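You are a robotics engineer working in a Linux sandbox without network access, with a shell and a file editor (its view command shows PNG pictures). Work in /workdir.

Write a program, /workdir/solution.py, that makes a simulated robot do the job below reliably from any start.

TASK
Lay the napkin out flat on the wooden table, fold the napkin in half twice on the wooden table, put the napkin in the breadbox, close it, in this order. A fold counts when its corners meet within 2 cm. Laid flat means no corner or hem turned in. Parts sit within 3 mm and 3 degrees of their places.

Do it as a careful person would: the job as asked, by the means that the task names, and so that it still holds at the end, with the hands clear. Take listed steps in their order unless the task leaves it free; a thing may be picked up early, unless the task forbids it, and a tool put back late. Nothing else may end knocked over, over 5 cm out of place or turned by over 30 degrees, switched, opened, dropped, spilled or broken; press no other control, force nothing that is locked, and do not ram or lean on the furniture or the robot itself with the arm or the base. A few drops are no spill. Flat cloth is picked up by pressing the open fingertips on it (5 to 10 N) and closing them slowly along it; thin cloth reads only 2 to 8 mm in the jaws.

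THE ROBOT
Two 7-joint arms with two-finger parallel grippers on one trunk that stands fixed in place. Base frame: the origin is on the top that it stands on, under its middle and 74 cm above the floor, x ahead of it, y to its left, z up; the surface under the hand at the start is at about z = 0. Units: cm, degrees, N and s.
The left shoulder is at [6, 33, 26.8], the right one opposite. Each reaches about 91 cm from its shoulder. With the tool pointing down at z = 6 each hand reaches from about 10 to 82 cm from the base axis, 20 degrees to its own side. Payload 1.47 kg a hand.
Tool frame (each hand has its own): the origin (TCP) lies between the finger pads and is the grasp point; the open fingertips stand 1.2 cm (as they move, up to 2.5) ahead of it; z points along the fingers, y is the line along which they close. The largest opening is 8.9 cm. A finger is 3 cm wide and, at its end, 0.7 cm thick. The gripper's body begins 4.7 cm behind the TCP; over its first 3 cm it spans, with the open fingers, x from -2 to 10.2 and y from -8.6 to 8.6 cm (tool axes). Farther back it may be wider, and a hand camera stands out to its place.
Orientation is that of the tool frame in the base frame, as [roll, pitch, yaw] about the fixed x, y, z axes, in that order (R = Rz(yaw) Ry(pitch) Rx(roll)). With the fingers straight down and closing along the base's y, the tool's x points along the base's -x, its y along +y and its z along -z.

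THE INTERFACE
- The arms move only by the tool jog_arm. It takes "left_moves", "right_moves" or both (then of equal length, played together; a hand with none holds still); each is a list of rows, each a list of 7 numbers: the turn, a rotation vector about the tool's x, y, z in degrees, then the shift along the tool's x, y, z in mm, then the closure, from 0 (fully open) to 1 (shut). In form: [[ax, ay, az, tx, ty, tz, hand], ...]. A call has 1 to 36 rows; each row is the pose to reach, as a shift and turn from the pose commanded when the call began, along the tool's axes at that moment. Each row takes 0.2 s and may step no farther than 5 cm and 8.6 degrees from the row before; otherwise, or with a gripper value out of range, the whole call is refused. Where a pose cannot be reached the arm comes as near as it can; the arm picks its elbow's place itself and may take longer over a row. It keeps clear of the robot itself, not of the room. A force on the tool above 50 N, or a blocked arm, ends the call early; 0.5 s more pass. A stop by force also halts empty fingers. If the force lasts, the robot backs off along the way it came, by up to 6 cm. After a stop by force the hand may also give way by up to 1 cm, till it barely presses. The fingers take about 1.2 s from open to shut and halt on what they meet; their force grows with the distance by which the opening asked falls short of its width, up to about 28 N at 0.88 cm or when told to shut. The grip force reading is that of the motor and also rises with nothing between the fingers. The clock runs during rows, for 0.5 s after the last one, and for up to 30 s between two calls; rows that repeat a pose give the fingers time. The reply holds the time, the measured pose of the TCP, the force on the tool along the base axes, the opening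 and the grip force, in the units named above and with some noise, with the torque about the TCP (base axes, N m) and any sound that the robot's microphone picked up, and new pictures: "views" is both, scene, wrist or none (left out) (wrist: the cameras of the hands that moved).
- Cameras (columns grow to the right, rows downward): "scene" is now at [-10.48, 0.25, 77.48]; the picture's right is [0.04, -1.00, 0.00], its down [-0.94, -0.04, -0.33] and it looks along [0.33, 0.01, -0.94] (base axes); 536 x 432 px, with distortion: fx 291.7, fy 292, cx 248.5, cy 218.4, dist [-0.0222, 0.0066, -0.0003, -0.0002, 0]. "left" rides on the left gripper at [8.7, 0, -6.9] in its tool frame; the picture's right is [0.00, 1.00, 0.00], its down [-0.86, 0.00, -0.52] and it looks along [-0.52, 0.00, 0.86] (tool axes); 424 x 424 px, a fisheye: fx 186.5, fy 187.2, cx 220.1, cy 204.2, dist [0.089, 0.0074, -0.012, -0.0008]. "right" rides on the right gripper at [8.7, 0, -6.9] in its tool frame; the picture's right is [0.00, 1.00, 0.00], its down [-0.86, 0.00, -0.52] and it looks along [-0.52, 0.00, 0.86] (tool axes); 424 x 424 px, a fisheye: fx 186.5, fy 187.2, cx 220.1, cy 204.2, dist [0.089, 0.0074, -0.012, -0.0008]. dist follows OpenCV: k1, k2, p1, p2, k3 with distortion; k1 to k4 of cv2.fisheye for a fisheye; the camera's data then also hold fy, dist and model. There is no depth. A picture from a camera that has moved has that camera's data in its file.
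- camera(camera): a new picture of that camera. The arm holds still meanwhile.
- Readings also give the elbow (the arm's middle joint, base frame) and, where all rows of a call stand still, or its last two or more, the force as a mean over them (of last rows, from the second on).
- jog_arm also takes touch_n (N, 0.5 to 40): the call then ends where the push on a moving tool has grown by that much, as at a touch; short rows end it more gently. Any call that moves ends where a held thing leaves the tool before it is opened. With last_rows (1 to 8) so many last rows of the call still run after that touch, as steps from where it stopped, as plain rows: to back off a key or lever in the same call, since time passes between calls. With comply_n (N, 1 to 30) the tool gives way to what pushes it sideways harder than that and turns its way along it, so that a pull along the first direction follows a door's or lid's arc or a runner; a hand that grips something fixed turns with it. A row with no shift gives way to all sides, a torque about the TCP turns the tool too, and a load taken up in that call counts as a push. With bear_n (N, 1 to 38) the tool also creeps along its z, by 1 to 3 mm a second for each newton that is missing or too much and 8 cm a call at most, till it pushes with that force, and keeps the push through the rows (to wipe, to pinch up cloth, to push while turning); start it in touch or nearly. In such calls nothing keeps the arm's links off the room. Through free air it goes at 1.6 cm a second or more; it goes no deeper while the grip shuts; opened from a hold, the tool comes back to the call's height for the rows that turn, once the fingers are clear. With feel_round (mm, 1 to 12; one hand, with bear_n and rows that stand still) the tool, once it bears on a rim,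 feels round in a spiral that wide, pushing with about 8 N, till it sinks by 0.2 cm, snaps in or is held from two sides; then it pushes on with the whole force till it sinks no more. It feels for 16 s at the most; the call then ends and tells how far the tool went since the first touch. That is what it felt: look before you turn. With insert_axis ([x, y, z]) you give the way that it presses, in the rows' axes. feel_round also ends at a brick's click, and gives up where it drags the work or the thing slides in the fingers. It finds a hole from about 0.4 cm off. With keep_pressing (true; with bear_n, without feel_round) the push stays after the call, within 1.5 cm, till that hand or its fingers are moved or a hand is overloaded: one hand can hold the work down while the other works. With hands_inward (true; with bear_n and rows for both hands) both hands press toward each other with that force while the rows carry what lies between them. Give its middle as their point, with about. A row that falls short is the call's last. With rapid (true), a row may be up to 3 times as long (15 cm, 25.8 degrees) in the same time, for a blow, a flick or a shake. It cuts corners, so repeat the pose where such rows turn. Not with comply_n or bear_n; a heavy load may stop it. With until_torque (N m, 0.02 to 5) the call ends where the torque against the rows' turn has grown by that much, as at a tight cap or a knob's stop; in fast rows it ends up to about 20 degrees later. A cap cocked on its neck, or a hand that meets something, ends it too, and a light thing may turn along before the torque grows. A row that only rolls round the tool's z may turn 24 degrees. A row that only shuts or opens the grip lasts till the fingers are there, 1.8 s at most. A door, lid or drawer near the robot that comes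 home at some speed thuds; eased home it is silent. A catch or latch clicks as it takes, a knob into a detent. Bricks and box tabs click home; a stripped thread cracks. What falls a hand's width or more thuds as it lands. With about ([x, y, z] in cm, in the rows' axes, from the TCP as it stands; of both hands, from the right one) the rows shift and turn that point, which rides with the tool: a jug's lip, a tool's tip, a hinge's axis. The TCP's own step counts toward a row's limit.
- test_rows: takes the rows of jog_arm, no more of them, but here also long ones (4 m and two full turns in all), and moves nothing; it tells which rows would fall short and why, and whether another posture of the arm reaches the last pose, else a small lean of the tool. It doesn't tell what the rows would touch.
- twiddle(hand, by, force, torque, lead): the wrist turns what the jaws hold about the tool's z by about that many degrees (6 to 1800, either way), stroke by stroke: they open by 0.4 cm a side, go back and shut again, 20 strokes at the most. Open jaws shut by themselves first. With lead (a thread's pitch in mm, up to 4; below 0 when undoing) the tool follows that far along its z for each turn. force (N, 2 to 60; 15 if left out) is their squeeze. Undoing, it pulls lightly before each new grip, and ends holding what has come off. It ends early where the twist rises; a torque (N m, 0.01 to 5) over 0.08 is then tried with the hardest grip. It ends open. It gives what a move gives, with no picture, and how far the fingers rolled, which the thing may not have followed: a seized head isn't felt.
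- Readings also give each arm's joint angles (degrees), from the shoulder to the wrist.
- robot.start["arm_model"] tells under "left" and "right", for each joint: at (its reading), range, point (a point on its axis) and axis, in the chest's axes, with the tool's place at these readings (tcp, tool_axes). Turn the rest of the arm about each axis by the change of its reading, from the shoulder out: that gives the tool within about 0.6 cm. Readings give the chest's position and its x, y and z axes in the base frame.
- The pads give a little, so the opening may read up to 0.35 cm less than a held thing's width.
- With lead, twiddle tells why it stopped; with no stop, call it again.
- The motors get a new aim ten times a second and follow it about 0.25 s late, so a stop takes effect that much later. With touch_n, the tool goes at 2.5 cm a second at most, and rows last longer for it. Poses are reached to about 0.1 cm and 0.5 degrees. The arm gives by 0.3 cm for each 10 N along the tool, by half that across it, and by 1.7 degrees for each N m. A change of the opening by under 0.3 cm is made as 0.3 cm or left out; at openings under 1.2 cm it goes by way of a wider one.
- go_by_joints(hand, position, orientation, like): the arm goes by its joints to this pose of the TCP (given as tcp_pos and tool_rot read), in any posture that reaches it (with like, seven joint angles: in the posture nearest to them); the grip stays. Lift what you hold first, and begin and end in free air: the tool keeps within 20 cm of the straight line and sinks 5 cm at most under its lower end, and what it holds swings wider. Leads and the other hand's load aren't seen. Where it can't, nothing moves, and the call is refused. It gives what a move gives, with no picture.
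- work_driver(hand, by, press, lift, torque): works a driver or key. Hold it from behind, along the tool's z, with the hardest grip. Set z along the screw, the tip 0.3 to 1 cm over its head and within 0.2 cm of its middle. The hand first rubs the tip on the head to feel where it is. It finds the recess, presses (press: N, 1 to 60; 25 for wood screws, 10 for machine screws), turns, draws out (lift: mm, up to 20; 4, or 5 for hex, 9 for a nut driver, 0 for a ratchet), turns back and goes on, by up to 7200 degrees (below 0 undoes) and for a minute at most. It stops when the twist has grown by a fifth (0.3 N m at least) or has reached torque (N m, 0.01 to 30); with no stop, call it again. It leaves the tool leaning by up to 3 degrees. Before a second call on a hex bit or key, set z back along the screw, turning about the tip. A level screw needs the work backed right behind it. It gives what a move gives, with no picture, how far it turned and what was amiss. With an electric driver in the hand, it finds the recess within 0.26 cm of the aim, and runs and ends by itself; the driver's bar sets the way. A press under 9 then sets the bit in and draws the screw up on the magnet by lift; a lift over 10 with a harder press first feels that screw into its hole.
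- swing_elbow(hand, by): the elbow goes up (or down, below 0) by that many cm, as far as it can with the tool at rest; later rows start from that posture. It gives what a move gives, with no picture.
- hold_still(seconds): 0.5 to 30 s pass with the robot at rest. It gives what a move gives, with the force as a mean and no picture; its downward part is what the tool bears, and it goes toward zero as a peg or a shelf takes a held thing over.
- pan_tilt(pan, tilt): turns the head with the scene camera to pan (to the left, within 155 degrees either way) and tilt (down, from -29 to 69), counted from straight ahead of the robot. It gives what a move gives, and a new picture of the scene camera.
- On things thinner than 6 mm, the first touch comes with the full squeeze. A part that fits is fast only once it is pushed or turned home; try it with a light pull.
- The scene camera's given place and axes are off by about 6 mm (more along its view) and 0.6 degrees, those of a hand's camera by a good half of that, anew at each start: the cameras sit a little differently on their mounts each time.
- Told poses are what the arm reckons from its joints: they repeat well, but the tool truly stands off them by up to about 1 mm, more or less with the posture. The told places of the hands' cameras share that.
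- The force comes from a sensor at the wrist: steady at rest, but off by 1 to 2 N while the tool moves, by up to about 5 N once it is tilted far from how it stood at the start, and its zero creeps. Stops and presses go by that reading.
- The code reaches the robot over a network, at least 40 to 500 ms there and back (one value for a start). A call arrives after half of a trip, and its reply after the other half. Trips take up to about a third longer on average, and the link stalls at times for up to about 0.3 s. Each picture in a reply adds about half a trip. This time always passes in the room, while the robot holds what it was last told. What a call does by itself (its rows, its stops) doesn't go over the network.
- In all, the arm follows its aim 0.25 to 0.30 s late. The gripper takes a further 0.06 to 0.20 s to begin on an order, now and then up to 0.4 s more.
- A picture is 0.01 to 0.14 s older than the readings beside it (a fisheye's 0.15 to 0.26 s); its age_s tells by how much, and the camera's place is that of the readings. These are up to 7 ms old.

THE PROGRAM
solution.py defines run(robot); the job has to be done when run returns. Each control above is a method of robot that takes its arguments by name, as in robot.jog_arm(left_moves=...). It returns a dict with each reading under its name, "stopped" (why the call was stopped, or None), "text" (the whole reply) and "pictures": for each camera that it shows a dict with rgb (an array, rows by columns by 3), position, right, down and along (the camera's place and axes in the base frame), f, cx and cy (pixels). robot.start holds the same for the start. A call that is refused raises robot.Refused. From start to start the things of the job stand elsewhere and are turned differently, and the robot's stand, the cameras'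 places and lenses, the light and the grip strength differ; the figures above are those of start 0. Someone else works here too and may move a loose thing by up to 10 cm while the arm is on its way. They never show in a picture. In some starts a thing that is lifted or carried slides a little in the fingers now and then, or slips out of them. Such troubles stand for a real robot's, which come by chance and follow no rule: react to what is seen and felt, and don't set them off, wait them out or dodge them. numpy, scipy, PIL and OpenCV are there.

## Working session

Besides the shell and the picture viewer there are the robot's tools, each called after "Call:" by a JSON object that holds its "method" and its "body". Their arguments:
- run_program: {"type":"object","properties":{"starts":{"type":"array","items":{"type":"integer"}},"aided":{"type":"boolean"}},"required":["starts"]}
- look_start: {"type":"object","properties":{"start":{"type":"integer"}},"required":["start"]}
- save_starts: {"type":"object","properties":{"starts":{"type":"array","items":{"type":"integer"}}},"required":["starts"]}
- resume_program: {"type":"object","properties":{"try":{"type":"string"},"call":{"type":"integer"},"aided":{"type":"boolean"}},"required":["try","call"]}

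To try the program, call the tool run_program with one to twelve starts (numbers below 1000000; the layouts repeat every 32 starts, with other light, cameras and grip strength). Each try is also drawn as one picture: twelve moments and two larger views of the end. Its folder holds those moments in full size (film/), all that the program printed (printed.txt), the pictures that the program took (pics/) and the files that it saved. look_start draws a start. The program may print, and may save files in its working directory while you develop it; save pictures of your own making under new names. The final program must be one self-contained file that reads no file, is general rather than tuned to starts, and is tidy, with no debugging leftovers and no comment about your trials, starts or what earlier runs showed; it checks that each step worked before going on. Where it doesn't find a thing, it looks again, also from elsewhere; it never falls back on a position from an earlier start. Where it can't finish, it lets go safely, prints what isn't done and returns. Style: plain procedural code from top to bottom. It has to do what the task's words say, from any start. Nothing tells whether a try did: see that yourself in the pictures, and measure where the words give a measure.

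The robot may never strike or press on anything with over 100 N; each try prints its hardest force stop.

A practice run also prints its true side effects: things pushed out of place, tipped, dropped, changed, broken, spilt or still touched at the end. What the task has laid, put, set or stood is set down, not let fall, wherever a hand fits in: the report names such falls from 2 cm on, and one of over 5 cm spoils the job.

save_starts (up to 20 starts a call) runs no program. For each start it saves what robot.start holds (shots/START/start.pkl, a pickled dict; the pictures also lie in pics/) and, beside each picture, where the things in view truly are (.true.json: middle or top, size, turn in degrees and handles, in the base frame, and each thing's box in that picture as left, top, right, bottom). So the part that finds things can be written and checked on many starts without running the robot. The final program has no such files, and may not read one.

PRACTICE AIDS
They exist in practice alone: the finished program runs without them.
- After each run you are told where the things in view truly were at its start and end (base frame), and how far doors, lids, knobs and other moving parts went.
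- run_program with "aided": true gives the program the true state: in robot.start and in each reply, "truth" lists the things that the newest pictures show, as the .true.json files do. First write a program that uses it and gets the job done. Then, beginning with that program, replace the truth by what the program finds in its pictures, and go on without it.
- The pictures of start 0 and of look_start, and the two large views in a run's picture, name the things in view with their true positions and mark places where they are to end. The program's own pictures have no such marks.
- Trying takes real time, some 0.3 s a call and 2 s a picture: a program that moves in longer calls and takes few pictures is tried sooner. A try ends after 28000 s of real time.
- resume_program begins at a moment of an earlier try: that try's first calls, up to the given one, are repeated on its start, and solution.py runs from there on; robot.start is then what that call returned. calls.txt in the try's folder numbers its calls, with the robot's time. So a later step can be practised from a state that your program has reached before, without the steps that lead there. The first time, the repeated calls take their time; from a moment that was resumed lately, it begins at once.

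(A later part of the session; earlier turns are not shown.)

```bash
cd /workdir/dev; tail -c +28900 main.py; cat stg.py raw.py brief.sh build.sh
```

```text
- 24], 24, -45), 0)
    go("left", P(box - [4, 0], 19, 0), 0)
    pic = picture("left", "stowed"); nap(); lid_truth()
    return rectangle(outline(cloth_mask(top_view(pic, 1.0))))


def measure(name, z):
    """The top of the box or lid as fit_square gives it, seen from straight above."""
    for _ in range(3):
        spot = S[name][:2] - [4, 0]
        go("left", P(spot, z + 14, 0), 0)
        pic = picture("left", name)
        score, place = find_square(top_view(pic, 0), z, S[name])
        fit = fit_square(pic, place[:2], place[2], z) if score > 0.25 else None
        log("   measure", name, round(score, 2), place.round(1), None if fit is None else fit.round(2)); lid_truth()
        if score > 0.25:
            S[name] = place if fit is None else fit[:3]
        if fit is not None and np.linalg.norm(fit[:2] - [4, 0] - spot) < 2.5:
            return fit
    raise Trouble(f"the {name} can't be made out")


def take_lid():
    """Grips the lid's knob, and gives the height of the lid's underside."""
    fit = measure("lid", S.get("lid z", PLATE))
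    pose = P(fit[:2] - KNOB * np.radians(fit[4:]) / 2, fit[3] + KNOB - 0.2, fit[2])
    move({"left": at(pose, pose[2] + 4.5)}, grips={"left": closure(6.5)})
    if move({"left": pose}, 1.0, touch_n=5)["stopped"]:
        raise Trouble("the hand met something over the lid")
    play({"left": [S["left"]] * 2}, grips={"left": 1})
    show("knob", "left")
    if not 2.6 < width("left") < 3.7:
        raise Trouble("the knob was missed")
    return fit[3] - PLATE


def push_lid_aside():
    """Slides the lid to the left, to make room for the napkin."""
    rise()
    park_right()
    take_lid()
    shift = np.array([0, middle()[1] + 22 - zone()[1]])
    move({"left": off(S["left"], shift)}, 2.5)
    let_go(["left"], 6.5)
    S["lid"][:2] += shift
    rise()


def close_box():
    box = measure("box", RIM)
    take_lid()
    h, low = "left", S["left"][2]
    above = P(box[:2], low + RIM + 0.8, box[2])
    beside = off(at(above, low + 0.8), [0, SIDE + 2.5])
    carry({h: [at(S[h], low + 0.8), beside, at(beside, above[2]), above, above]}, 3)
    for _ in range(3):
        fit = fit_square(picture(h, "held"), S[h][:2], S[h][3], S[h][2] - low + PLATE)
        log("   held", None if fit is None else fit.round(2), S[h].round(2)); lid_truth()
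        if fit is None:
            break
        miss = box[:3] - fit[:3]
        if np.linalg.norm(miss[:2]) < 0.06 and abs(miss[2]) < 0.4:
            break
        goal = S[h] + [miss[0], miss[1], 0, miss[2], 0, 0]
        carry({h: [goal, goal]})
    move({h: at(S[h], low + RIM - 1.2)}, 0.3, touch_n=3)
    show("touch", h); picture(h, "touch"); lid_truth()
    q = S[h]
    play({h: [q + [0.2 * unit(a)[0], 0.2 * unit(a)[1], 0, 0.6 * unit(2 * a)[1], 0, 0] for a in range(0, 720, 45)] + [q]}, bear_n=4)
    show("wiggled", h); picture(h, "touch"); lid_truth()
    let_go([h], 6.5)
    move({h: shifted(h, dz=6)})
    S["lid"] = box[:3].copy()
    lid = measure("lid", RIM + 0.6)
    log("   seat", (lid - box).round(2))


ROUNDS = 12


def pairs():
    k = np.array(S["truth"]["napkin"]["own_corners"])
    return np.sort(np.linalg.norm(k[:, None] - k, axis=2)[np.triu_indices(4, 1)])


def run(robot):
    begin(robot)
    k = int(abs(robot.start["left_tcp_pos"][0] * 100 + robot.start["right_tcp_pos"][1] * 100))
    S.update(rounds=ROUNDS, real=1500, t0=time.time(), used=[], peek=True, out={}, skew=(45, 62)[k % 2], mode2=k // 2 % 2)
    log("variant", S["skew"], S["mode2"])
    if not survey_table():
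        print("not found")
        return
    while S["rounds"] > 0 and time.time() - S["t0"] < S["real"]:
        try:
            r = fold_once(lay_flat())
            if pairs()[1] > 3:
                continue
            r = fold_again(r)
            if pairs()[5] < 6:
                stow(r)
            return
        except Trouble as e:
            log("   TROUBLE:", e)
            recover()
            look("last")
exec(open('/workdir/dev/tools.py').read())
import sys,re
# stg.py out pattern half scale cols runs...
out,pat,half,scale,cols=sys.argv[1],sys.argv[2],float(sys.argv[3]),float(sys.argv[4]),int(sys.argv[5])
ims=[]
for r in sys.argv[6:]:
    fs={}
    for f in sorted(glob.glob(f'{r}/k*.pkl')):
        tag=f.split('_')[-1][:-4]
        if re.fullmatch(pat,tag): fs[tag if tag[0]=='u' else f]=f
    for f in fs.values():
        d=pickle.load(open(f,'rb'))
        v=top_view(d['pic'],0.4); m=cloth_mask(v)
        t=(d['truth'] or {}).get('napkin')
        pts=[(k[:2],str(i),(0,0,255)) for i,k in enumerate(t['own_corners'])] if t else []
        o=outline(m)
        if len(o)<60: ims.append(np.zeros((9,9,3),np.uint8)); continue
        c=(o.max(0)+o.min(0))/2
        im=draw(v,m*0,pts,centre=c,half=half,scale=scale,label=r.split('start')[-1]+' '+f.split('/')[-1][1:-4])
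        sv=survey(v,m); a=to_px(c+half).astype(int).clip(0)
        for p,hm in list(zip(o,sv['hem']))[::2]:
            cv2.circle(im,tuple(((to_px(p)-a+0.5)*scale-0.5).round().astype(int).tolist()),0,(0,255,0) if hm else (0,0,0),-1)
        ims.append(im)
    if len(sys.argv)>7 and pat.startswith('u'):
        while len(ims)%cols: ims.append(np.zeros((9,9,3),np.uint8))
save(out,grid(ims,cols))
exec(open('/workdir/dev/tools.py').read())
import sys
# raw.py out cols crop(x0,y0,x1,y1) scale files...
out,cols,crop,scale=sys.argv[1],int(sys.argv[2]),[int(a) for a in sys.argv[3].split(',')],float(sys.argv[4])
ims=[]
for f in sys.argv[5:]:
    d=pickle.load(open(f,'rb')); im=d['pic']['rgb'][crop[1]:crop[3],crop[0]:crop[2]]
    im=cv2.resize(im,None,fx=scale,fy=scale,interpolation=cv2.INTER_CUBIC)
    t=(d['truth'] or {}).get('napkin')
    if t:
        u,v,ok=project(d['pic'],t['own_corners'])
        for a,b in zip(u,v): cv2.circle(im,(int((a-crop[0])*scale),int((b-crop[1])*scale)),4,(0,0,255),1)
    cv2.putText(im,f.split('/')[-2].split('_')[-1]+' '+f.split('/')[-1][:-4],(3,14),0,0.5,(0,255,255),1); ims.append(im)
save(out,grid(ims,cols))
for d in "$@"; do echo "=== $d"; grep "^variant\|^->\|TROUBLE\|STOPPED\|stretch\|^\[u\?[0-9]\|^\[[AB]end\|^\[last\|MOVED\|refused" -A0 $d/log.txt | grep -v "^--" | cut -c1-130 | sed 's/{.*//; s/real=//' | paste -sd' ' | sed 's/ \[/\n[/g; s/  */ /g'; done
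cd /workdir/dev; cat base.py vis.py vbox.py main.py "$@" > ../solution.py; python -c "import ast;ast.parse(open('/workdir/solution.py').read())"
```

```bash
cd /workdir/runs; ls 035_start0 | head -100; grep -n -A200 "Apl\|\[pinch\] call=19" 035_start0/log.txt | tail -120
```

```text
calls.txt
film
film.png
k004_mount.pkl
k005_mount.pkl
k007_zone.pkl
k009_zone.pkl
k012_u01.pkl
k021_pl.pkl
k028_lid.pkl
k036_u02.pkl
k045_pl.pkl
k056_u03.pkl
k065_pl.pkl
k070_dl.pkl
k077_u04.pkl
k085_pl.pkl
k090_dl.pkl
k096_u05.pkl
k104_pl.pkl
k109_dl.pkl
k115_u06.pkl
k121_pl.pkl
k127_u07.pkl
k136_pl.pkl
k141_dl.pkl
k147_u08.pkl
k156_pl.pkl
k161_dl.pkl
k167_u09.pkl
k175_pl.pkl
k180_dl.pkl
k186_u10.pkl
k193_Apl.pkl
k194_Apr.pkl
k196_Ahl.pkl
k197_Ahr.pkl
k199_Am.pkl
k200_Am.pkl
k202_Am.pkl
k203_Am.pkl
k205_Adl.pkl
k206_Adr.pkl
k212_Aend.pkl
k221_Bpl.pkl
k222_Bpr.pkl
k232_last.pkl
log.txt
pics
printed.txt
solution.py
290:[pinch] call=192 t=435.1 real=1515
291-     left [ 50.8  45.6   2.6 -44.8  -0.3  -0.3] force=[0.9, 1.6, 6.4] moment=[-0.02, -0.12, 0.0] grip_width=0.17 elbow=[20.39, 35.8, 52.7]
292-     right [50.3 18.7  2.6 44.7 -0.4  0. ] force=[0.7, -1.3, 7.3] moment=[0.01, -0.02, 0.0] grip_width=0.2 elbow=[25.6, -14.01, 38.6]
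293-     napkin [[20.0, 15.2, 0.1], [20.7, 49.1, 0.1], [52.0, 46.7, 0.0], [51.5, 17.9, 0.0]] 0.94 1.6 apart [28.8 31.4 31.6 33.9 43.8 44.9]
294-     tail Ap left corner 2 [ 1.6 27.8] width 0.17
295-     tail Ap right corner 3 [ 1.4 28.1] width 0.2
296-   SHORT right 0.7107091303941488 [ 20.5   0.2  36.  -44.4   0.    0. ] [ 20.3   0.   35.3 -44.2   0.1   0.4] ["left joints allow a turn about the tool's z of: [80.0, -270.0]", "right joints allow a turn about the tool's z of: [110.0, -340.0]"]
297-[hang] call=195 t=444.1 real=1557
298-     left [  47.     0.2   35.6 -134.1    0.4    0.3] force=[-0.5, 0.2, -0.5] moment=[-0.02, -0.08, 0.03] grip_width=0.17 elbow=[14.79, 27.49, 54.7]
299-     right [ 20.3   0.   35.3 -44.2   0.1   0.4] force=[0.0, -0.1, -0.5] moment=[0.03, -0.04, 0.02] grip_width=0.2 elbow=[-0.49, -36.8, 55.6]
300-     napkin [[14.2, 5.4, 4.6], [47.5, 0.3, 1.5], [46.6, -3.2, 31.9], [19.2, -1.0, 30.9]] 0.15 33.9 apart [27.5 27.5 30.6 33.8 40.8 43.2]
301-     tail Ah left corner 2 [ 3.6 27.8] width 0.17
302-     tail Ah right corner 3 [ 2.4 26.5] width 0.2
303-[back] call=198 t=449.7 real=1588
304-     left [  47.3   25.8   14.6 -134.    -0.1   -0.2] force=[-0.8, 0.1, -0.4] moment=[-0.01, -0.11, 0.03] grip_width=0.17 elbow=[9.5, 32.28, 56.4]
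305-     right [ 20.4  25.8  14.5 -44.2   0.1  -0.1] force=[-0.1, -0.1, -0.3] moment=[0.03, -0.06, 0.03] grip_width=0.2 elbow=[15.39, -15.3, 48.81]
306-   target left [50.7  4.2] None
307-   target right [17.1  4.2] [14.   5.1]
308-     napkin [[13.4, 5.7, 0.1], [46.9, 1.6, 0.2], [46.7, 22.3, 10.9], [19.4, 24.8, 10.1]] 0.67 12.9 apart [22.4 23.3 27.4 33.8 37.3 38.7]
309-   target left [47.6  5.1] [47.5  4. ]
310-   target right [14.   5.1] [13.   4.2]
311-     napkin [[12.8, 4.1, 0.1], [46.7, 3.7, 0.2], [44.3, 10.2, 5.2], [16.3, 12.5, 4.6]] 0.52 7.4 apart [ 8.5 10.2 28.1 32.  32.5 33.9]
312-[down] call=204 t=456.7 real=1624
313-     left [  43.6    7.2    3.6 -134.5    0.1    0.1] force=[-0.5, 0.7, -0.3] moment=[-0.09, -0.08, 0.04] grip_width=0.17 elbow=[18.2, 27.0, 53.31]
314-     right [ 16.8   7.5   3.6 -45.1   0.1  -0.1] force=[0.0, 0.0, -0.1] moment=[0.01, -0.03, 0.03] grip_width=0.2 elbow=[11.9, -23.18, 54.3]
315-     napkin [[12.8, 4.1, 0.1], [46.9, 3.3, 0.2], [44.2, 5.0, 0.1], [15.6, 6.9, 0.1]] 0.49 2.0 apart [ 3.2  4.  28.7 31.4 31.5 34.1]
316-     tail Ad left corner 2 [2.5 5.2] width 0.17
317-     tail Ad right corner 3 [1.7 5.4] width 0.2
318-[unpinched] call=208 t=462.1 real=1658
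319-     left [  45.2    5.7    2.5 -134.5    0.1   -0.3] force=[-2.0, 1.0, 2.6] moment=[-0.02, -0.09, 0.02] grip_width=4.93 elbow=[20.11, 25.88, 52.09]
320-     right [ 15.2   6.    2.5 -45.1  -0.4  -0.1] force=[0.8, 0.4, 2.2] moment=[0.03, -0.04, 0.01] grip_width=4.93 elbow=[11.31, -23.41, 54.49]
321-[Aend] call=212 t=471.5 real=1674
322-     napkin [[12.3, 3.3, 0.1], [46.7, 3.6, 0.1], [45.0, 4.5, 0.5], [12.9, 3.4, 0.2]] 0.49 1.5 apart [ 0.6  2.  32.1 32.7 33.8 34.4]
323-   rect {45: [47.0, 20.0], 135: [12.4, 20.4], -135: [12.2, 3.4], -45: [47.0, 3.6]} yaw 0 sides [34.6 17.  34.8 16.4] short [ 0.6 -0.5  0.1  0.5] area 586 dent 0.5
324-     press left [0.6 0.6 6.2] share 2.1 z 2.81
325-     press right [-1.4 -1.6  8.4] share -1.02 z 2.73
326-     press left [-0.5  0.5  8.1] share 1.16 z 2.77
327-     press right [-1.3 -1.9  7.8] share -1.01 z 2.71
328-     press left [-0.7  0.5  9.7] share 1.07 z 2.73
329-     press right [-0.7 -2.   7.6] share -1.05 z 2.69
330-[pinch] call=220 t=490.0 real=1733
331-     left [ 43.6  18.1   2.8 100.2  -0.8   8.2] force=[1.2, 0.8, 7.8] moment=[-0.01, -0.15, 0.02] grip_width=0.2 elbow=[16.11, 31.08, 54.81]
332-     right [  43.5    5.7    2.8 -100.1    0.2   -0.4] force=[1.8, 0.0, 7.6] moment=[0.01, -0.08, 0.01] grip_width=0.76 elbow=[20.68, -20.71, 49.62]
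333-     napkin [[12.6, 3.7, 0.1], [45.0, 4.1, 0.1], [43.5, 5.2, 0.9], [13.2, 3.8, 0.2]] 0.47 2.2 apart [ 0.6  2.  30.3 30.9 31.8 32.4]
334-     tail Bp left corner 2 [12.5 13.7] width 0.2
335-     tail Bp right corner 2 [0.8 2.2] width 0.76
336-   STOPPED: stopped in row 4 (right hand): the held thing left the tool; the commanded pose is now the measured one ('left', array([ 42.,  18.,   8., 100.,  -1.,   9.]), [9.61, 31.19, 56.31], [0.9, -2.6, 19.6, 148.1, 16.7, 31.7, 106.7]) ('right', array([  42.,    6.,    8., -100.,    1.,    0.]), [17.89, -22.61, 52.0], [38.2, 22.0, 9.5, 113.9, -4.2, 45.1, 150.0])
337-[lost] call=223 t=492.5 real=1752
338-     left [ 41.7  18.    8.2 100.2  -0.7   8.6] force=[-0.9, 0.4, -0.2] moment=[-0.06, -0.14, 0.03] grip_width=0.2 elbow=[9.61, 31.19, 56.31]
339-     right [  41.6    5.6    8.2 -100.     0.9    0.1] force=[-0.3, -0.3, -0.2] moment=[0.05, -0.06, -0.01] grip_width=0.0 elbow=[17.89, -22.61, 52.0]
340-   TROUBLE: the napkin was lost or a hand was stopped
341-[last] call=232 t=514.4 real=1861
342-     napkin [[52.6, 13.7, 0.1], [33.1, 5.8, 0.2], [19.8, 14.5, 0.1], [45.0, 23.5, 0.1]] 0.44 3.1 apart [12.4 15.9 21.  21.3 26.8 32.8]
```

```bash
cd /workdir/runs; ls 035_start1 | tail -30 | paste -sd' '; sed -n '/\[pinch\] call=129/,$p' 035_start1/log.txt | cut -c1-220
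```

```text
k120_s.pkl k123_u08.pkl k132_Apl.pkl k133_Apr.pkl k135_Ahl.pkl k136_Ahr.pkl k138_Am.pkl k139_Am.pkl k141_Am.pkl k142_Am.pkl k144_Adl.pkl k145_Adr.pkl k151_Aend.pkl k159_Bpl.pkl k160_Bpr.pkl k162_Bhl.pkl k163_Bhr.pkl k165_Bm.pkl k166_Bm.pkl k168_Bm.pkl k169_Bm.pkl k171_Bdl.pkl k172_Bdr.pkl k174_Bol.pkl k175_Bor.pkl k179_Bend.pkl log.txt pics printed.txt solution.py
```

```bash
cd /workdir; python dev/raw.py /tmp/a.png 5 60,40,380,360 0.95 runs/035_start0/k{193,196,199,202,205}*.pkl runs/035_start0/k{194,197,200,203,206}*.pkl runs/035_start0/k{212,221,222}*.pkl
```

```text
(no output)
```

```bash
cd /workdir/runs; sed -n '/\[u08\] call=123/,$p' 035_start1/log.txt | cut -c1-200
```

```text
[u08] call=123 t=233.8 real=720
     napkin [[23.5, 41.6, 0.3], [26.1, 9.2, 0.1], [59.1, 8.6, 0.5], [57.8, 42.0, 0.1]] 0.95 0.9 apart [32.5 33.  33.4 34.3 45.6 48.5]
   rect {45: [57.7, 41.9], 135: [23.8, 42.0], -135: [25.0, 8.2], -45: [58.6, 8.4]} yaw 0 sides [33.9 33.8 33.6 33.5] short [0.1 1.  1.  0.2] area 1129 dent 0.8
     press left [-1.7  0.3  8.1] share -0.73 z 2.56
     press right [-1.9 -0.5  8.8] share -0.59 z 2.55
     press left [-2.1  0.4  8.7] share -0.44 z 2.57
     press right [-1.  -0.4  7.4] share -0.66 z 2.55
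     press left [-0.7  0.4  6.5] share -0.56 z 2.57
     press right [-0.9  0.2  8.3] share -0.07 z 2.55
[pinch] call=131 t=250.2 real=755
     left [ 55.8  37.9   2.6 -27.8  -0.2   0. ] force=[1.1, 1.5, 7.1] moment=[0.03, -0.03, 0.01] grip_width=0.2 elbow=[22.91, 33.61, 51.29]
     right [56.7 12.6  2.6 28.4 -0.5  0.5] force=[1.5, -1.5, 7.7] moment=[0.0, 0.05, 0.0] grip_width=0.77 elbow=[28.11, -16.69, 38.29]
     napkin [[24.0, 41.4, 0.2], [26.5, 9.1, 0.1], [58.1, 11.6, 0.0], [56.2, 39.7, 0.1]] 0.94 1.1 apart [28.2 31.7 32.2 32.4 42.6 45.3]
     tail Ap left corner 3 [ 1.9 26.4] width 0.2
     tail Ap right corner 2 [ 1.7 27.1] width 0.77
   SHORT right 0.6829578179035709 [ 26.6   0.4  36.  -63.8   0.    0. ] [ 26.4   0.3  35.3 -63.5   0.2   0.1] ["left joints allow a turn about the tool's z of: [100.0, -260.0]", "right joints allow a 
[hang] call=134 t=258.2 real=802
     left [  51.7    0.4   35.7 -120.     0.6    0.2] force=[0.2, -0.3, 0.1] moment=[0.03, 0.04, 0.04] grip_width=0.2 elbow=[18.6, 25.9, 52.81]
     right [ 26.4   0.3  35.3 -63.5   0.2   0.1] force=[-0.3, -0.1, -0.3] moment=[0.01, -0.05, 0.02] grip_width=0.2 elbow=[1.4, -34.0, 56.21]
     napkin [[56.3, 2.6, 3.9], [24.7, 0.2, 4.1], [26.3, -0.9, 31.5], [52.6, 0.3, 31.4]] 0.17 34.2 apart [26.3 27.5 27.8 31.7 39.  40.9]
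     tail Ah left corner 3 [ 2.  25.5] width 0.2
     tail Ah right corner 2 [ 1.8 26.2] width 0.2
[back] call=137 t=263.1 real=835
     left [  51.6   25.9   14.5 -119.9   -0.1    0.2] force=[0.0, -0.4, 0.3] moment=[0.05, -0.01, 0.04] grip_width=0.2 elbow=[13.39, 32.01, 55.6]
     right [ 26.6  25.8  14.4 -64.    0.1   0. ] force=[0.5, -0.4, 0.1] moment=[0.04, 0.06, 0.03] grip_width=0.2 elbow=[17.41, -14.79, 47.4]
   target left [55.8  4.4] [56.6  6. ]
   target right [22.2  4.4] [23.   5.3]
     napkin [[56.3, 6.2, 0.1], [24.3, 6.1, 0.8], [26.9, 24.8, 10.5], [52.6, 25.7, 10.2]] 0.63 13.0 apart [21.2 22.3 25.7 32.  35.7 36.3]
   target left [56.6  6. ] [56.5  6.2]
   target right [23.   5.3] [22.9  5.6]
     napkin [[56.3, 6.2, 0.1], [24.3, 6.1, 0.8], [27.1, 11.2, 5.3], [53.1, 13.2, 4.6]] 0.51 7.5 apart [ 7.4  8.9 26.1 29.9 30.1 32. ]
[down] call=143 t=268.3 real=873
     left [  52.3    8.5    3.7 -117.9   -0.    -0.1] force=[0.8, -0.3, 0.8] moment=[0.03, 0.11, 0.04] grip_width=0.2 elbow=[22.49, 26.41, 50.7]
     right [ 27.3   7.6   3.6 -61.9  -0.    0.1] force=[0.1, 0.1, 0.0] moment=[-0.02, 0.02, 0.01] grip_width=0.2 elbow=[15.7, -22.71, 53.0]
     napkin [[56.5, 6.2, 0.1], [24.2, 5.5, 0.8], [26.6, 6.2, 0.8], [53.2, 8.9, 0.1]] 0.49 2.2 apart [ 2.5  4.3 26.7 29.2 29.9 32.3]
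     tail Ad left corner 3 [1.4 4.9] width 0.2
     tail Ad right corner 2 [1.6 3.8] width 0.2
[unpinched] call=147 t=272.9 real=902
     left [  54.3    7.5    2.4 -117.9    0.2   -0.1] force=[-0.7, 0.4, 3.2] moment=[0.05, 0.12, 0.0] grip_width=4.88 elbow=[24.39, 25.59, 49.01]
     right [ 25.3   6.6   2.5 -62.    0.   -0.1] force=[1.6, -0.8, 3.5] moment=[0.03, -0.02, -0.01] grip_width=4.91 elbow=[15.19, -22.79, 53.19]
[Aend] call=151 t=280.5 real=916
     napkin [[56.9, 6.0, 0.1], [22.8, 4.4, 0.8], [23.3, 4.6, 0.5], [54.8, 8.0, 0.1]] 0.51 0.8 apart [ 0.6  2.9 31.7 32.2 33.6 34.1]
   rect {45: [56.0, 23.4], 135: [21.7, 21.6], -135: [22.5, 4.6], -45: [56.8, 6.4]} yaw 3 sides [34.4 17.  34.4 16.9] short [ 0.   0.3  0.  -0.1] area 582 dent 0.4
     press left [-0.7  2.4  7.5] share -0.5 z 2.66
     press right [-1.4 -2.8  9.2] share 0.11 z 2.51
     press left [-0.5  2.7  7.4] share -0.31 z 2.66
     press right [-1.2 -2.4  7.9] share 0.09 z 2.51
[pinch] call=158 t=295.6 real=960
     left [ 53.6  21.4   2.8 102.6   0.4   8.4] force=[1.5, 0.5, 8.3] moment=[0.03, 0.04, 0.0] grip_width=0.44 elbow=[21.61, 29.61, 51.89]
     right [ 54.1   8.    2.6 -97.2   2.6  -0.6] force=[2.3, 0.4, 7.7] moment=[0.01, 0.02, -0.01] grip_width=1.04 elbow=[26.31, -18.63, 43.09]
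     napkin [[54.4, 6.7, 0.0], [23.4, 4.7, 0.8], [23.9, 4.9, 0.5], [53.7, 8.5, 0.8]] 0.48 2.1 apart [ 0.6  2.1 30.  30.5 30.6 31.1]
     tail Bp left corner 3 [12.5 14.3] width 0.44
     tail Bp right corner 3 [0.9 1.4] width 1.04
   SHORT left 0.6543286131060926 [ 58.1  21.   36.  100.4  -1.6   8.9] [ 58.   21.1  35.4 100.2  -1.2   8.8] ["left joints allow a turn about the tool's z of: [280.0, -70.0]", "right joints allow a tu
   SHORT right 0.7638454852411394 [ 58.1   7.8  36.  -99.5 -11.8  -9.2] [ 58.2   8.   35.3 -99.1 -11.   -8.7] ["left joints allow a turn about the tool's z of: [280.0, -70.0]", "right joints allow a t
[hang] call=161 t=301.0 real=990
     left [ 58.   21.1  35.4 100.2  -1.2   8.8] force=[0.3, -0.2, 0.2] moment=[0.02, 0.04, 0.01] grip_width=0.41 elbow=[15.59, 31.28, 54.89]
     right [ 58.2   8.   35.3 -99.1 -11.   -8.7] force=[0.4, -0.1, -0.6] moment=[0.01, 0.04, 0.0] grip_width=0.95 elbow=[21.11, -21.99, 49.99]
     napkin [[61.3, 22.5, 22.4], [56.3, 13.2, 0.5], [56.9, 8.0, 0.8], [58.5, 8.5, 32.7]] 0.09 34.8 apart [ 5.2 17.6 24.3 26.4 31.9 32.6]
     tail Bh left corner 0 [11.1 12.2] width 0.41
     tail Bh right corner 3 [ 0.2 17.7] width 0.95
[back] call=164 t=305.9 real=1019
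     left [ 32.5  20.9  14.5 100.6  -1.7   9.2] force=[0.1, -0.2, 0.6] moment=[0.04, 0.01, 0.03] grip_width=0.44 elbow=[-5.5, 36.39, 54.11]
     right [ 32.6   7.9  14.5 -99.7  -0.2  -0.4] force=[0.9, -0.2, 0.0] moment=[0.02, 0.11, -0.01] grip_width=0.95 elbow=[12.01, -25.4, 54.9]
   target left [54.1 21.4] None
   target right [54.1  7.5] None
     napkin [[38.9, 17.9, 1.7], [56.2, 13.6, 0.2], [57.9, 7.8, 0.1], [32.8, 7.9, 11.8]] 0.37 13.8 apart [ 6.  15.5 17.9 21.6 26.7 27.7]
   target left [54.1 21.4] None
   target right [54.1  7.5] [57.6  7.4]
     napkin [[43.8, 16.3, 0.4], [56.1, 13.9, 0.1], [57.9, 7.8, 0.1], [47.7, 7.9, 6.3]] 0.29 8.1 apart [ 6.4 11.  11.9 12.  12.5 16.5]
[down] call=170 t=311.7 real=1060
     left [ 56.2  20.8   3.6 100.1  -1.4   8.7] force=[0.4, -0.4, 2.0] moment=[-0.02, 0.05, 0.02] grip_width=0.44 elbow=[22.41, 29.5, 51.4]
     right [ 56.2   7.7   3.6 -99.4  -0.1   0.2] force=[0.4, 0.1, -0.3] moment=[-0.01, 0.06, -0.02] grip_width=0.95 elbow=[26.4, -18.3, 42.81]
     napkin [[49.1, 17.0, 0.5], [56.6, 14.5, 0.9], [59.3, 8.3, 0.1], [56.1, 7.8, 0.9]] 0.25 3.6 apart [ 3.3  6.7  6.8  7.9 11.6 13.4]
     tail Bd left corner 1 [6. 8.] width 0.44
     tail Bd right corner 3 [0.2 3.3] width 0.95
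     napkin [[48.9, 17.0, 0.4], [56.5, 14.6, 0.9], [59.2, 8.4, 0.1], [56.9, 8.7, 0.5]] 0.24 3.5 apart [ 2.4  5.9  6.8  8.  11.5 13.4]
[Bend] call=179 t=321.0 real=1091
     napkin [[48.9, 17.0, 0.3], [56.5, 14.6, 0.9], [59.3, 8.4, 0.1], [56.5, 8.8, 0.2]] 0.24 3.6 apart [ 2.8  5.8  6.8  8.  11.2 13.5]
   rect {45: [57.4, 26.2], 135: [42.4, 26.4], -135: [42.0, 7.2], -45: [58.4, 7.2]} yaw 0 sides [15.  19.2 16.4 19. ] short [ 2.2  1.1 -0.2  0.7] area 293 dent 1.4
```

View /tmp/a.png

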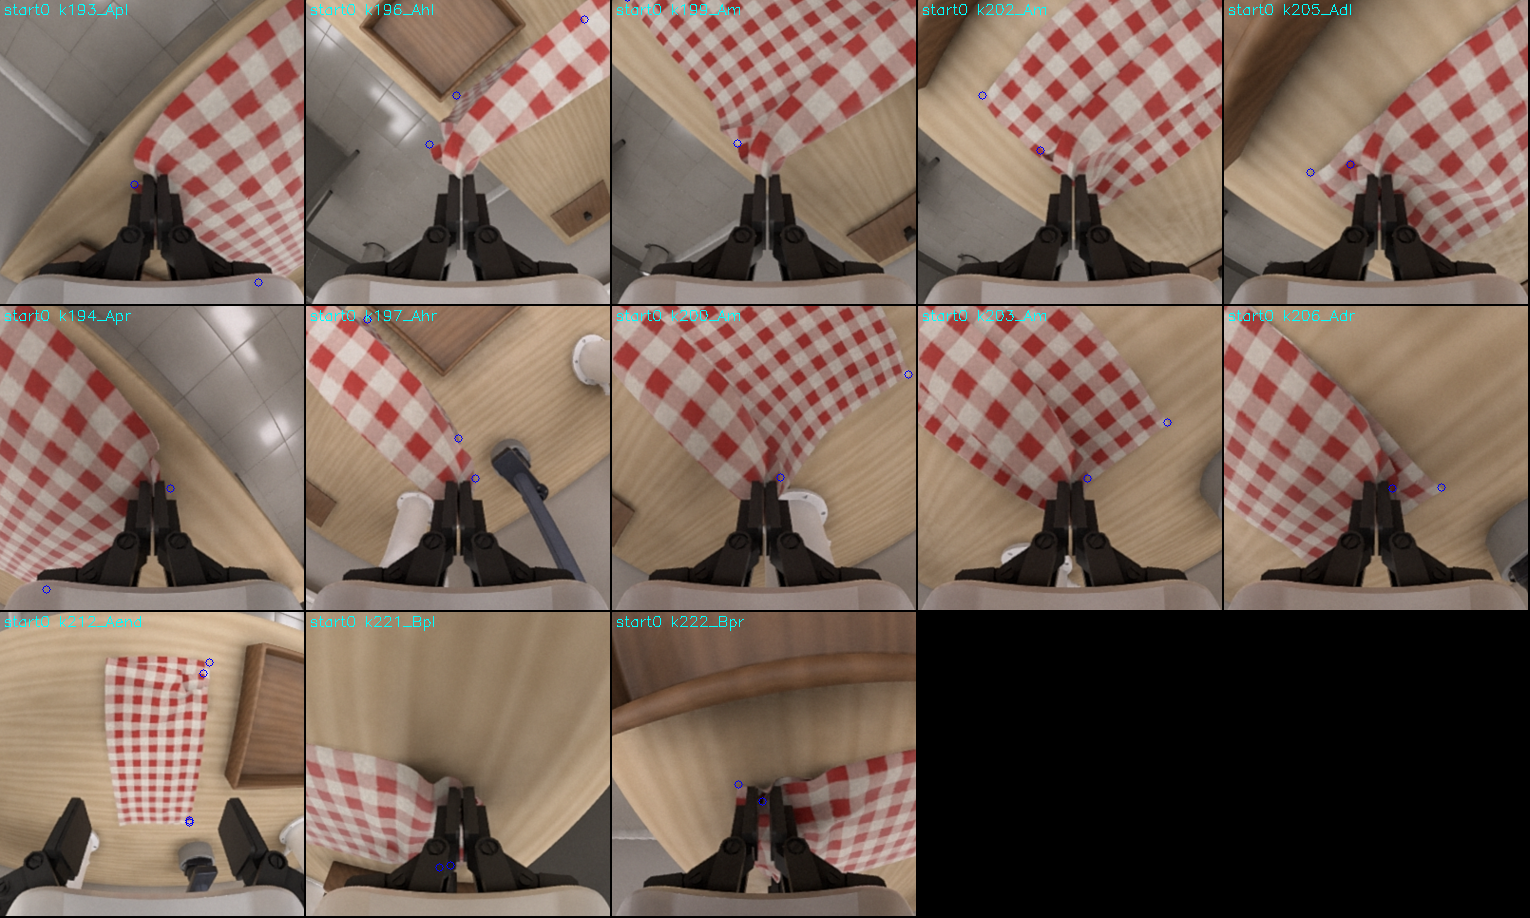

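```bash
cd /workdir; ls runs | sed 's/_start.*//' | uniq -c | paste -sd' '; cat dev/r3.py dev/r4.py
```

```text
      1 002       1 004       4 005       8 006       1 007       1 008       1 009       1 010       1 011       1 012      12 013       4 014       1 015       1 016       1 017       1 018       1 019       1 020       1 021       1 022       1 023       1 024       1 025       1 026       1 027       1 028       1 029       6 030       1 031       1 032       1 033       6 034       6 035


def flip(tag, targets, outs, insets, cams, looks=(0.42, 0.78)):
    """Carries the held corners over the crease onto their partners, which the hands' cameras find again on the way."""
    start, gap = {h: S[h] for h in HANDS}, span()[2]

    def stage(t, lift=0.0):
        p = {h: start[h][:2] + t * (targets[h] + insets[h] - start[h][:2]) for h in HANDS}
        run = np.linalg.norm(targets["left"] + insets["left"] - start["left"][:2])
        z = 3.3 + lift + min((t * run + start["left"][2] - 3.3), (1 - t) * run * 1.1)
        return abreast((p["left"] + p["right"]) / 2, z, angle(p["left"] - p["right"]), gap, {h: start[h][3] + t * wrap(cams[h] - start[h][3]) for h in HANDS})

    for t in looks:
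        carry(together(stage(t), stage(t)), 2.5)
        show("look", *HANDS)
        targets = find_again(tag, targets, outs)
    carry(together(stage(0.92, 0.6), stage(1), stage(1)), 2)
    show("down", *HANDS)
    picture("right", tag + "d"); picture("left", tag + "d"); nap()


def fold_diag(r, bite=4.4, skew=28):
    c, yaw = r["corners"], r["yaw"]
    spots = {"left": np.array([bite, bite]) / 2**0.5, "right": np.array([bite * 0.8, -bite * 0.55])}
    world = lambda v: v[0] * unit(yaw) + v[1] * unit(yaw + 90)
    pinch({"left": (c[45] - world(spots["left"]), yaw + 45, yaw + 135), "right": (c[-45] - world(spots["right"]), yaw - skew, yaw - skew - 90)}, bite + 1.2)
    picture("right", "Bp"); picture("left", "Bp"); nap()
    pull = max(0.0, 27.5 - c[135][0]) * unit(yaw)
    (mid, line, gap), cams = span(), {h: S[h][3] for h in HANDS}
    carry(together(abreast(mid + 0.15 * pull, 4.5, line, gap, cams), abreast(mid + pull, 5.5, line, gap, cams)), 2.5)
    insets = {h: world(spots[h] * [1, -1]) * 0.93 for h in HANDS}
    flip("B", {"right": c[-135] + pull, "left": c[135] + pull}, {"right": -135 + yaw, "left": 135 + yaw}, insets, {"right": yaw + skew - 90, "left": yaw + 45})
    smooth({"left": yaw + 135, "right": yaw + 180 + skew})
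    return rectangle(outline(cloth_mask(look("quarter", [37, c[135][1] - 8], 18))))


def stow_near(r, bite=4.8, skew=28):
    c, yaw = r["corners"], r["yaw"]
    spots = {"left": np.array([-bite, bite]) / 2**0.5, "right": np.array([-bite * 0.8, -bite * 0.5])}
    world = lambda v: v[0] * unit(yaw) + v[1] * unit(yaw + 90)
    pinch({"left": (c[135] - world(spots["left"]), yaw + 135, yaw + 45), "right": (c[-135] - world(spots["right"]), yaw + 180 + skew, yaw + skew - 90)}, bite + 1.2)
    picture("right", "Cp"); picture("left", "Cp"); nap()
    (mid, line, gap), box, turn = span(), S["box"][:2], S["box"][2]
    cams = {h: S[h][3] for h in HANDS}
    turned = {h: cams[h] + turn - yaw for h in HANDS}
    carry(together(abreast(mid + [1, 0], 8, line, gap, cams), abreast(mid + [7, 0], 18, line, gap, cams), abreast(mid + [9, -3], 24, line, gap, cams),
                   abreast(box + 8.5 * unit(turn), 24, line + turn - yaw, gap, turned)), 2.2)
    picture("right", "Ch"); picture("left", "Ch"); nap()
    carry(together(*[abreast(box + s * unit(turn), z, line + turn - yaw, gap, turned) for s, z in ((8.5, 19), (7, 15.8), (-2, 7), (-5.6, 4.4))]), 2.0)
    show("down", *HANDS)
    picture("right", "Cd"); picture("left", "Cd"); nap()
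    smooth({"left": turn + 135, "right": turn + 180 + skew})
    move({h: shifted(h, dz=8) for h in HANDS}, 2.5)
    go("right", P([36, box[1] - 28], 24, -45), 0)
    go("left", P(box - [4, 0], 19, 0), 0)
    pic = picture("left", "stowed"); nap()
    return rectangle(outline(cloth_mask(top_view(pic, 1.0))))


def take_end(r, bite=4.4, skew=28):
    c, yaw = r["corners"], r["yaw"]
    world = lambda v: v[0] * unit(yaw) + v[1] * unit(yaw + 90)
    spots = {"left": np.array([bite, bite]) / 2**0.5, "right": np.array([bite * 0.8, -bite * 0.5])}
    pinch({"left": (c[45] - world(spots["left"]), yaw + 45, yaw + 135), "right": (c[-45] - world(spots["right"]), yaw - skew, yaw - skew - 90)}, bite + 1.2)
    picture("left", "Bp"); nap()
    return spots


def z_fold(r):
    yaw, spots = r["yaw"], take_end(r)
    mid, line, gap = span()
    cams = {h: S[h][3] for h in HANDS}
    turned = {h: cams[h] - yaw for h in HANDS}
    x, y = S["edge"] - 0.5, zone()[0] + 19
    stage = lambda dx, z: abreast(np.array([x + dx, y]), z, line - yaw, gap, turned)
    carry(together(abreast(mid - [2, 0], 10, line, gap, cams), abreast(mid - [6, 0], 26, line, gap, cams), stage(-2, 35), stage(0, 35), stage(0, 35), stage(0, 35)), 2.5)
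    show("hang", *HANDS); picture("left", "Bh"); nap()
    carry(together(stage(0, 33.3), stage(-2.5, 31.3), stage(-6, 30), stage(-13, 23.5), stage(-20.5, 16.6), stage(-20.5, 16.2)), 2)
    outs = {"right": -45, "left": 45}
    targets = find_again("B", {"right": np.array([x - 4, y - 8.3]), "left": np.array([x - 4, y + 8.3])}, outs)

    def end(back, z):
        p = {h: targets[h] - spots[h] for h in HANDS}
        way = angle(p["left"] - p["right"]) - line + yaw
        return abreast((p["left"] + p["right"]) / 2 - unit(way) * back, z, line - yaw + way, gap, {h: turned[h] + way for h in HANDS})

    carry(together(end(11.5, 15.2), end(5, 9), end(5, 9)), 2)
    targets = find_again("B", targets, outs)
    carry(together(end(1, 5.2), end(0, 3.6), end(0, 3.6)), 2)
    show("down", *HANDS); picture("right", "Bd"); picture("left", "Bd"); nap()
    smooth({h: S[h][3] + side * 90 for h, side in (("left", -1), ("right", 1))})
    return rectangle(outline(cloth_mask(look("quarter", [x - 14, y], 18))))
```

```bash
cd /workdir; python dev/raw.py /tmp/a.png 4 90,90,350,330 1.3 runs/035_start1/k{132,144,145,151,159,160,163,179}*.pkl
```

```text
(no output)
```

View /tmp/a.png

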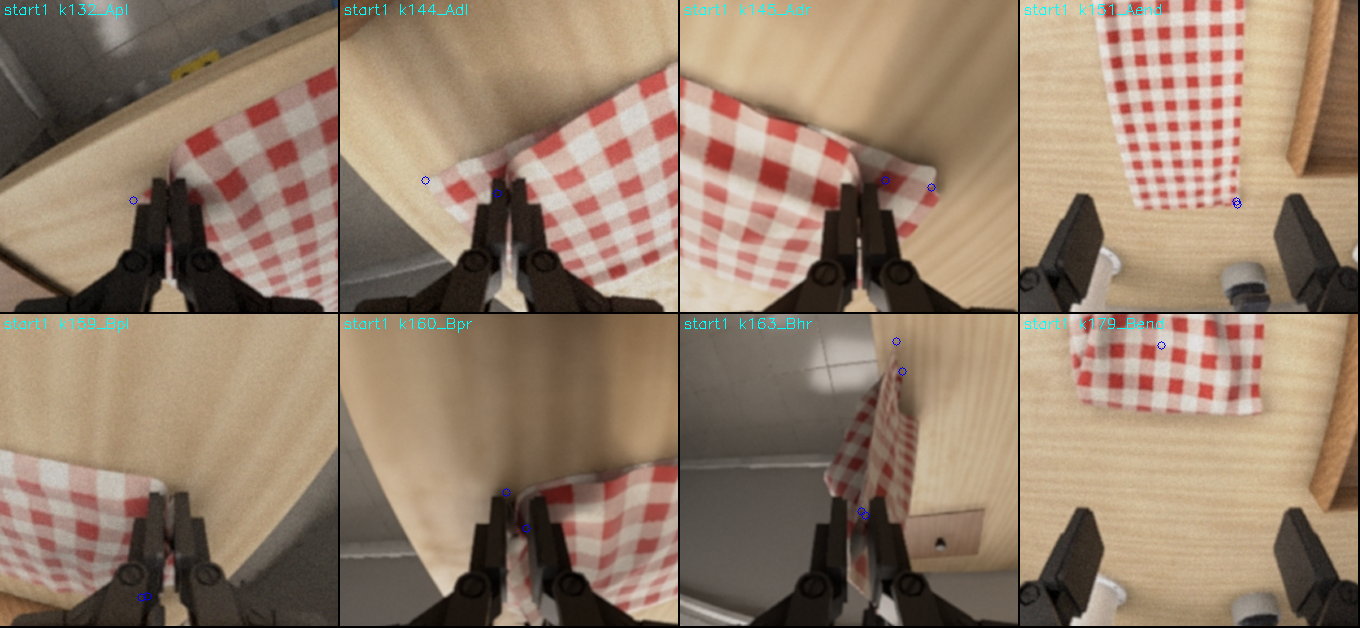

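```bash
cd /workdir/runs; for d in 014_* 015* 016* 018* 019* 02[0-9]* 032* 033*; do echo "== $d: $(grep -A12 '^def run' $d/solution.py | tail -12 | grep -o '[a-z_]*(' | sort -u | paste -sd' ' | cut -c1-150)"; grep -A1 "^\[\(quarter\|strip\|Aend\|Bend\|half\)" $d/log.txt | grep napkin | cut -c1-170; done 2>/dev/null | head -120
```

```text
== 014_start0: begin( fold_again( fold_once( lay_flat( look( print( stow( survey_table(
== 014_start2: begin( fold_again( fold_once( lay_flat( look( print( stow( survey_table(
== 014_start8: begin( fold_again( fold_once( lay_flat( look( print( stow( survey_table(
== 014_start9: begin( fold_again( fold_once( lay_flat( look( print( stow( survey_table(
== 015_start0: close_box( fold_again( fold_once( lay_flat( log( look( recover( restore( run( stow(
== 016_start0: ( array( close_box( fold_again( fold_once( lay_flat( log( look( recover( restore( run( staged( stow( unit(
== 018_start0: ( close_box( lay_flat( log( look( recover( restore( run(
     napkin [[18.3, 21.3, 0.4], [52.4, 20.9, 0.1], [52.9, 21.9, 0.4], [19.0, 22.3, 0.2]] 0.47 2.7 apart [ 1.2  1.2 33.4 33.9 34.1 34.6]
     napkin [[28.1, 16.5, 0.6], [40.0, 8.4, 0.1], [33.8, 21.1, 0.1], [30.7, 22.0, 0.1]] 0.27 3.8 apart [ 3.2  6.1  7.3 14.1 14.4 16.5]
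== 019_start0: ( at( closure( enumerate( go( linspace( list( move( off( play( restore( unit( width(
== 020_start0: ( at( closure( enumerate( go( linspace( list( log( move( nap( off( picture( play( restore( unit( width(
== 021_start0: ( andom( array( carry( choice( cloth_mask( getcwd( hang_and_lay( log( look( outline( rectangle( restore( ridge( run( shifted( span( time( width( zone(
     napkin [[29.5, 20.6, 1.6], [30.4, 18.3, 0.1], [32.7, 23.5, 0.1], [31.9, 19.5, 1.2]] 0.26 3.4 apart [2.2 2.7 2.9 4.2 4.6 5.7]
== 022_start0: ( andom( array( carry( choice( cloth_mask( getcwd( hang_and_lay( log( look( outline( rectangle( restore( ridge( run( shifted( span( time( width( zone(
     napkin [[31.7, 23.1, 0.1], [33.4, 16.5, 0.1], [37.0, 16.5, 0.1], [31.8, 23.9, 0.1]] 0.25 2.9 apart [0.8 3.6 6.8 7.6 8.5 9. ]
== 023_start0: close_box( cloth_mask( fold_again( fold_diag( fold_once( lay_flat( log( look( outline( picture( recover( rectangle( restore( run( stow( top_view(
     napkin [[27.9, 20.8, 0.3], [31.0, 18.6, 1.1], [28.0, 22.0, 2.0], [28.8, 21.9, 0.1]] 0.25 3.2 apart [1.4 2.1 2.1 3.9 4.1 4.6]
== 024_start0: close_box( cloth_mask( fold_again( fold_diag( fold_once( lay_flat( log( look( outline( picture( recover( rectangle( restore( run( stow( stow_near( top
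     napkin [[26.4, 21.9, 0.2], [27.7, 17.9, 1.5], [25.1, 23.2, 1.9], [27.7, 23.5, 0.1]] 0.24 2.6 apart [2.1 2.5 3.2 4.4 5.8 5.9]
== 025_start0: ( cloth_mask( log( look( outline( recover( rectangle( restore( run(
     napkin [[17.7, 27.1, 0.5], [50.9, 25.9, 0.1], [52.5, 27.1, 0.4], [18.3, 26.8, 0.6]] 0.5 1.9 apart [ 0.7  2.  32.6 33.2 34.2 34.8]
     napkin [[32.6, 21.2, 0.6], [36.0, 22.6, 1.1], [36.5, 23.8, 0.1], [35.1, 22.1, 1.5]] 0.26 2.6 apart [1.1 1.6 2.6 2.8 3.7 4.7]
== 026_start0: ( cloth_mask( log( look( outline( press_out( rectangle( restore( run( z_fold(
     napkin [[18.5, 27.9, 0.4], [51.9, 27.6, 0.1], [53.4, 26.4, 0.2], [19.5, 27.3, 0.5]] 0.5 1.3 apart [ 1.2  1.9 32.4 33.4 33.9 34.9]
     napkin [[51.8, 17.5, 0.1], [40.8, 8.4, 2.3], [49.3, 22.7, 1.0], [50.8, 20.6, 0.1]] 0.26 2.8 apart [ 2.7  3.3  5.8 14.4 15.9 16.7]
== 027_start0: find_napkin( fold_again( fold_once( log( look( recover( rectangle( restore( run(
     napkin [[17.7, 8.5, 0.1], [50.2, 10.4, 0.2], [51.4, 9.1, 0.1], [17.9, 8.4, 0.1]] 0.51 0.9 apart [ 0.2  1.8 32.4 32.6 33.5 33.7]
     napkin [[47.5, 3.6, 0.8], [46.5, 6.2, 0.2], [37.7, 13.3, 0.2], [50.3, 21.3, 0.1]] 0.33 3.0 apart [ 2.8 11.3 13.8 14.9 15.6 17.9]
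== 028_start0: ( copy( corners_now( log( nap( picture( pinch( radians( restore( sin( unit(
== 029_start0: ( array( at( find_napkin( fold_once( move( nap( picture( play( reach_down( rectangle( restore( shifted( show( unit(
     napkin [[21.1, 8.6, 0.2], [53.4, 9.4, 0.3], [54.2, 6.9, 0.1], [20.0, 8.7, 0.3]] 0.5 1.0 apart [ 1.1  2.6 32.3 33.1 33.4 34.2]
== 032_start0: cloth_mask( fold_again( fold_once( log( max( norm( outline( picture( rectangle( restore( run( stow( top_view(
== 033_start0: cloth_mask( fold_again( fold_once( log( max( norm( outline( picture( rectangle( restore( run( stow( top_view(
     napkin [[17.3, 6.6, 0.2], [20.9, 10.1, 0.1], [50.4, 11.3, 0.5], [51.1, 7.6, 0.1]] 0.49 2.2 apart [ 3.8  5.  29.5 30.3 33.4 33.8]
     napkin [[49.6, 3.7, 0.1], [50.4, 16.8, 0.1], [37.7, 9.7, 0.6], [48.2, 9.1, 0.5]] 0.28 5.7 apart [ 5.6  8.  10.5 13.1 13.3 14.6]
```

```bash
cd /workdir/dev; cat r2.py; grep -n -A22 "^def smooth\|^def pinch" main_v3.py | head -70
```

```text
def ridge(points, cams, opening=6.2, force=7):
    reach_down({h: (points[h], cams[h]) for h in HANDS}, opening)
    widths = [opening] * 4 + list(np.linspace(opening, 0, 9)[1:]) + [0]
    play({h: [S[h] + [0, 0, 0, 0.3 * (i % 2), 0, 0] for i, w in enumerate(widths)] for h in HANDS}, grips={h: [closure(w) for w in widths] for h in HANDS}, bear_n=force)
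    show("ridge", *HANDS)
    picture("left", "p"); nap()


def hang_and_lay(end, way, line, lean=25, stages=((-25, 18), (-22, 16.2), (-17, 15), (-11, 10.5), (-5, 6), (0, 3.7))):
    mid, line0, gap = span()
    cams = {h: S[h][3] for h in HANDS}
    turned = {h: cams[h] + line - line0 for h in HANDS}
    gap += 0.15
    carry(together(abreast(mid, 19, line0, gap, cams), abreast(end + stages[0][0] * unit(way), 20.5, line, gap, turned)), 2.5)
    show("hang", *HANDS)
    picture("left", "h"); nap()
    tipped = lambda q, s: {h: q[h] + np.r_[0, 0, 0, 0, unit(way) * lean * np.clip(1 + s / 17, 0, 1)] for h in HANDS}
    carry(together(*[tipped(abreast(end + s * unit(way), z, line, gap, turned), s) for s, z in stages]), 2)
    show("down", *HANDS)
    picture("right", "d"); picture("left", "d"); nap()
    let_go(HANDS, 2.0)
    move({h: [off(S[h], 2.5 * unit(way), 1.2), off(S[h], 4 * unit(way), 8) * [1, 1, 1, 1, 0.5, 0.5]] for h in HANDS}, 2)


def mid_fold_1(r):
    c, yaw = r["corners"], r["yaw"]
    near, far = (c[135] + c[-135]) / 2, (c[45] + c[-45]) / 2
    k = np.array(S["truth"]["napkin"]["own_corners"])[:, :2]
    k = k[np.argsort(k[:, 0])]
    log("   true mids", k[:2].mean(0), k[2:].mean(0), "seen", near, far)
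    near, far = k[:2].mean(0), k[2:].mean(0)
    yaw = angle(far - near)
    ridge({"right": near + 1.6 * unit(yaw), "left": far - 1.6 * unit(yaw)}, {"right": yaw, "left": yaw}, 4.8)
    hang_and_lay(np.array([span()[0][0], zone()[0] + 13]), -90, 0, 30)
    return rectangle(outline(cloth_mask(look("half", [39, zone()[0] + 20], 22))))


def mid_fold_2(r, opening=6.2, force=7):
    c, yaw = r["corners"], r["yaw"]
    right, left = (c[-45] + c[-135]) / 2, (c[45] + c[135]) / 2
    ridge({"right": right + 1.8 * unit(yaw + 90), "left": left - 1.8 * unit(yaw + 90)}, {"right": yaw - 90, "left": yaw + 90}, opening, force)
    if width("left") > 0.85:
        raise Trouble("jam")
    hang_and_lay(np.array([50, zone()[0] + 17]), 0, 90, 18, ((-23, 18), (-20.5, 16.2), (-16, 15), (-10.5, 10.5), (-5, 6), (0, 3.9)))
    return rectangle(outline(cloth_mask(look("quarter", [40, zone()[0] + 17], 18))))
184:def pinch(bites, opening=BITE + 0.9, force=7):
185-    """bites: for each hand, where its inner finger presses, the bearing to its outer finger, and its camera's bearing."""
186-    reach_down({h: (xy + unit(out) * opening / 2, cam) for h, (xy, out, cam) in bites.items()}, opening)
187-    widths = [opening] * 4 + list(np.linspace(opening, 0, 7)[1:]) + [0]
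188-    play({h: [off(S[h], -unit(bites[h][1]) * (opening - w) * 0.45) + [0, 0, 0, 0.3 * (i % 2), 0, 0] for i, w in enumerate(widths)] for h in bites},
189-         grips={h: [closure(w) for w in widths] for h in bites}, bear_n=force)
190-    show("pinch", *bites)
191-    if any(width(h) < 0.1 for h in bites):
192-        raise Trouble("a pinch came up empty")
193-
194-
195-def carry(goals, step=4.0, **kw):
196-    r = move(goals, step, **kw)
197-    if (r["stopped"] and "touch_n" not in kw) or any(width(h) < 0.1 for h in goals):
198-        show("lost", *goals)
199-        raise Trouble("the napkin was lost or a hand was stopped")
200-
201-
202-def let_go(hands, opening=3.0):
203-    play({h: [S[h]] for h in hands}, grips={h: closure(opening) for h in hands})
204-
205-
206-def unpinch(outs, opening, force=4):
--
222:def smooth(outs):
223-    """Lets go of the corners and strokes them flat."""
224-    let_go(outs)
225-    q = {h: S[h].copy() for h in outs}
226-    for h in outs:
227-        q[h][4:] -= unit(outs[h]) * (q[h][4:] @ unit(outs[h]) + S.get("tip", 0))
228-    move({h: shifted(h, dz=3) for h in outs}, step=2.5)
229-    if S.get("peek"):
230-        picture("right", "r"); picture("left", "r"); nap()
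231-    move({h: [off(q[h], -unit(outs[h]) * 2.5, 2.5), off(q[h], -unit(outs[h]) * 2.5, 0.2)] for h in outs}, step=1.5, grips={h: closure(0.4) for h in outs})
232-    stroke(outs)
233-
234-
235-def recover():
236-    """Sets down whatever is still held and opens the hands."""
237-    held = [h for h in HANDS if S["grip"][h] > 0.97 and width(h) > 0.1]
238-    if any(S[h][2] > 7 for h in held):
239-        if len(held) == 2:
240-            let_go(["right"])
241-            held = ["left"]
242-        h, middle = held[0], np.array([38, zone()[0] + 14])
243-        other = "left" if h == "right" else "right"
244-        let_go([other])
```

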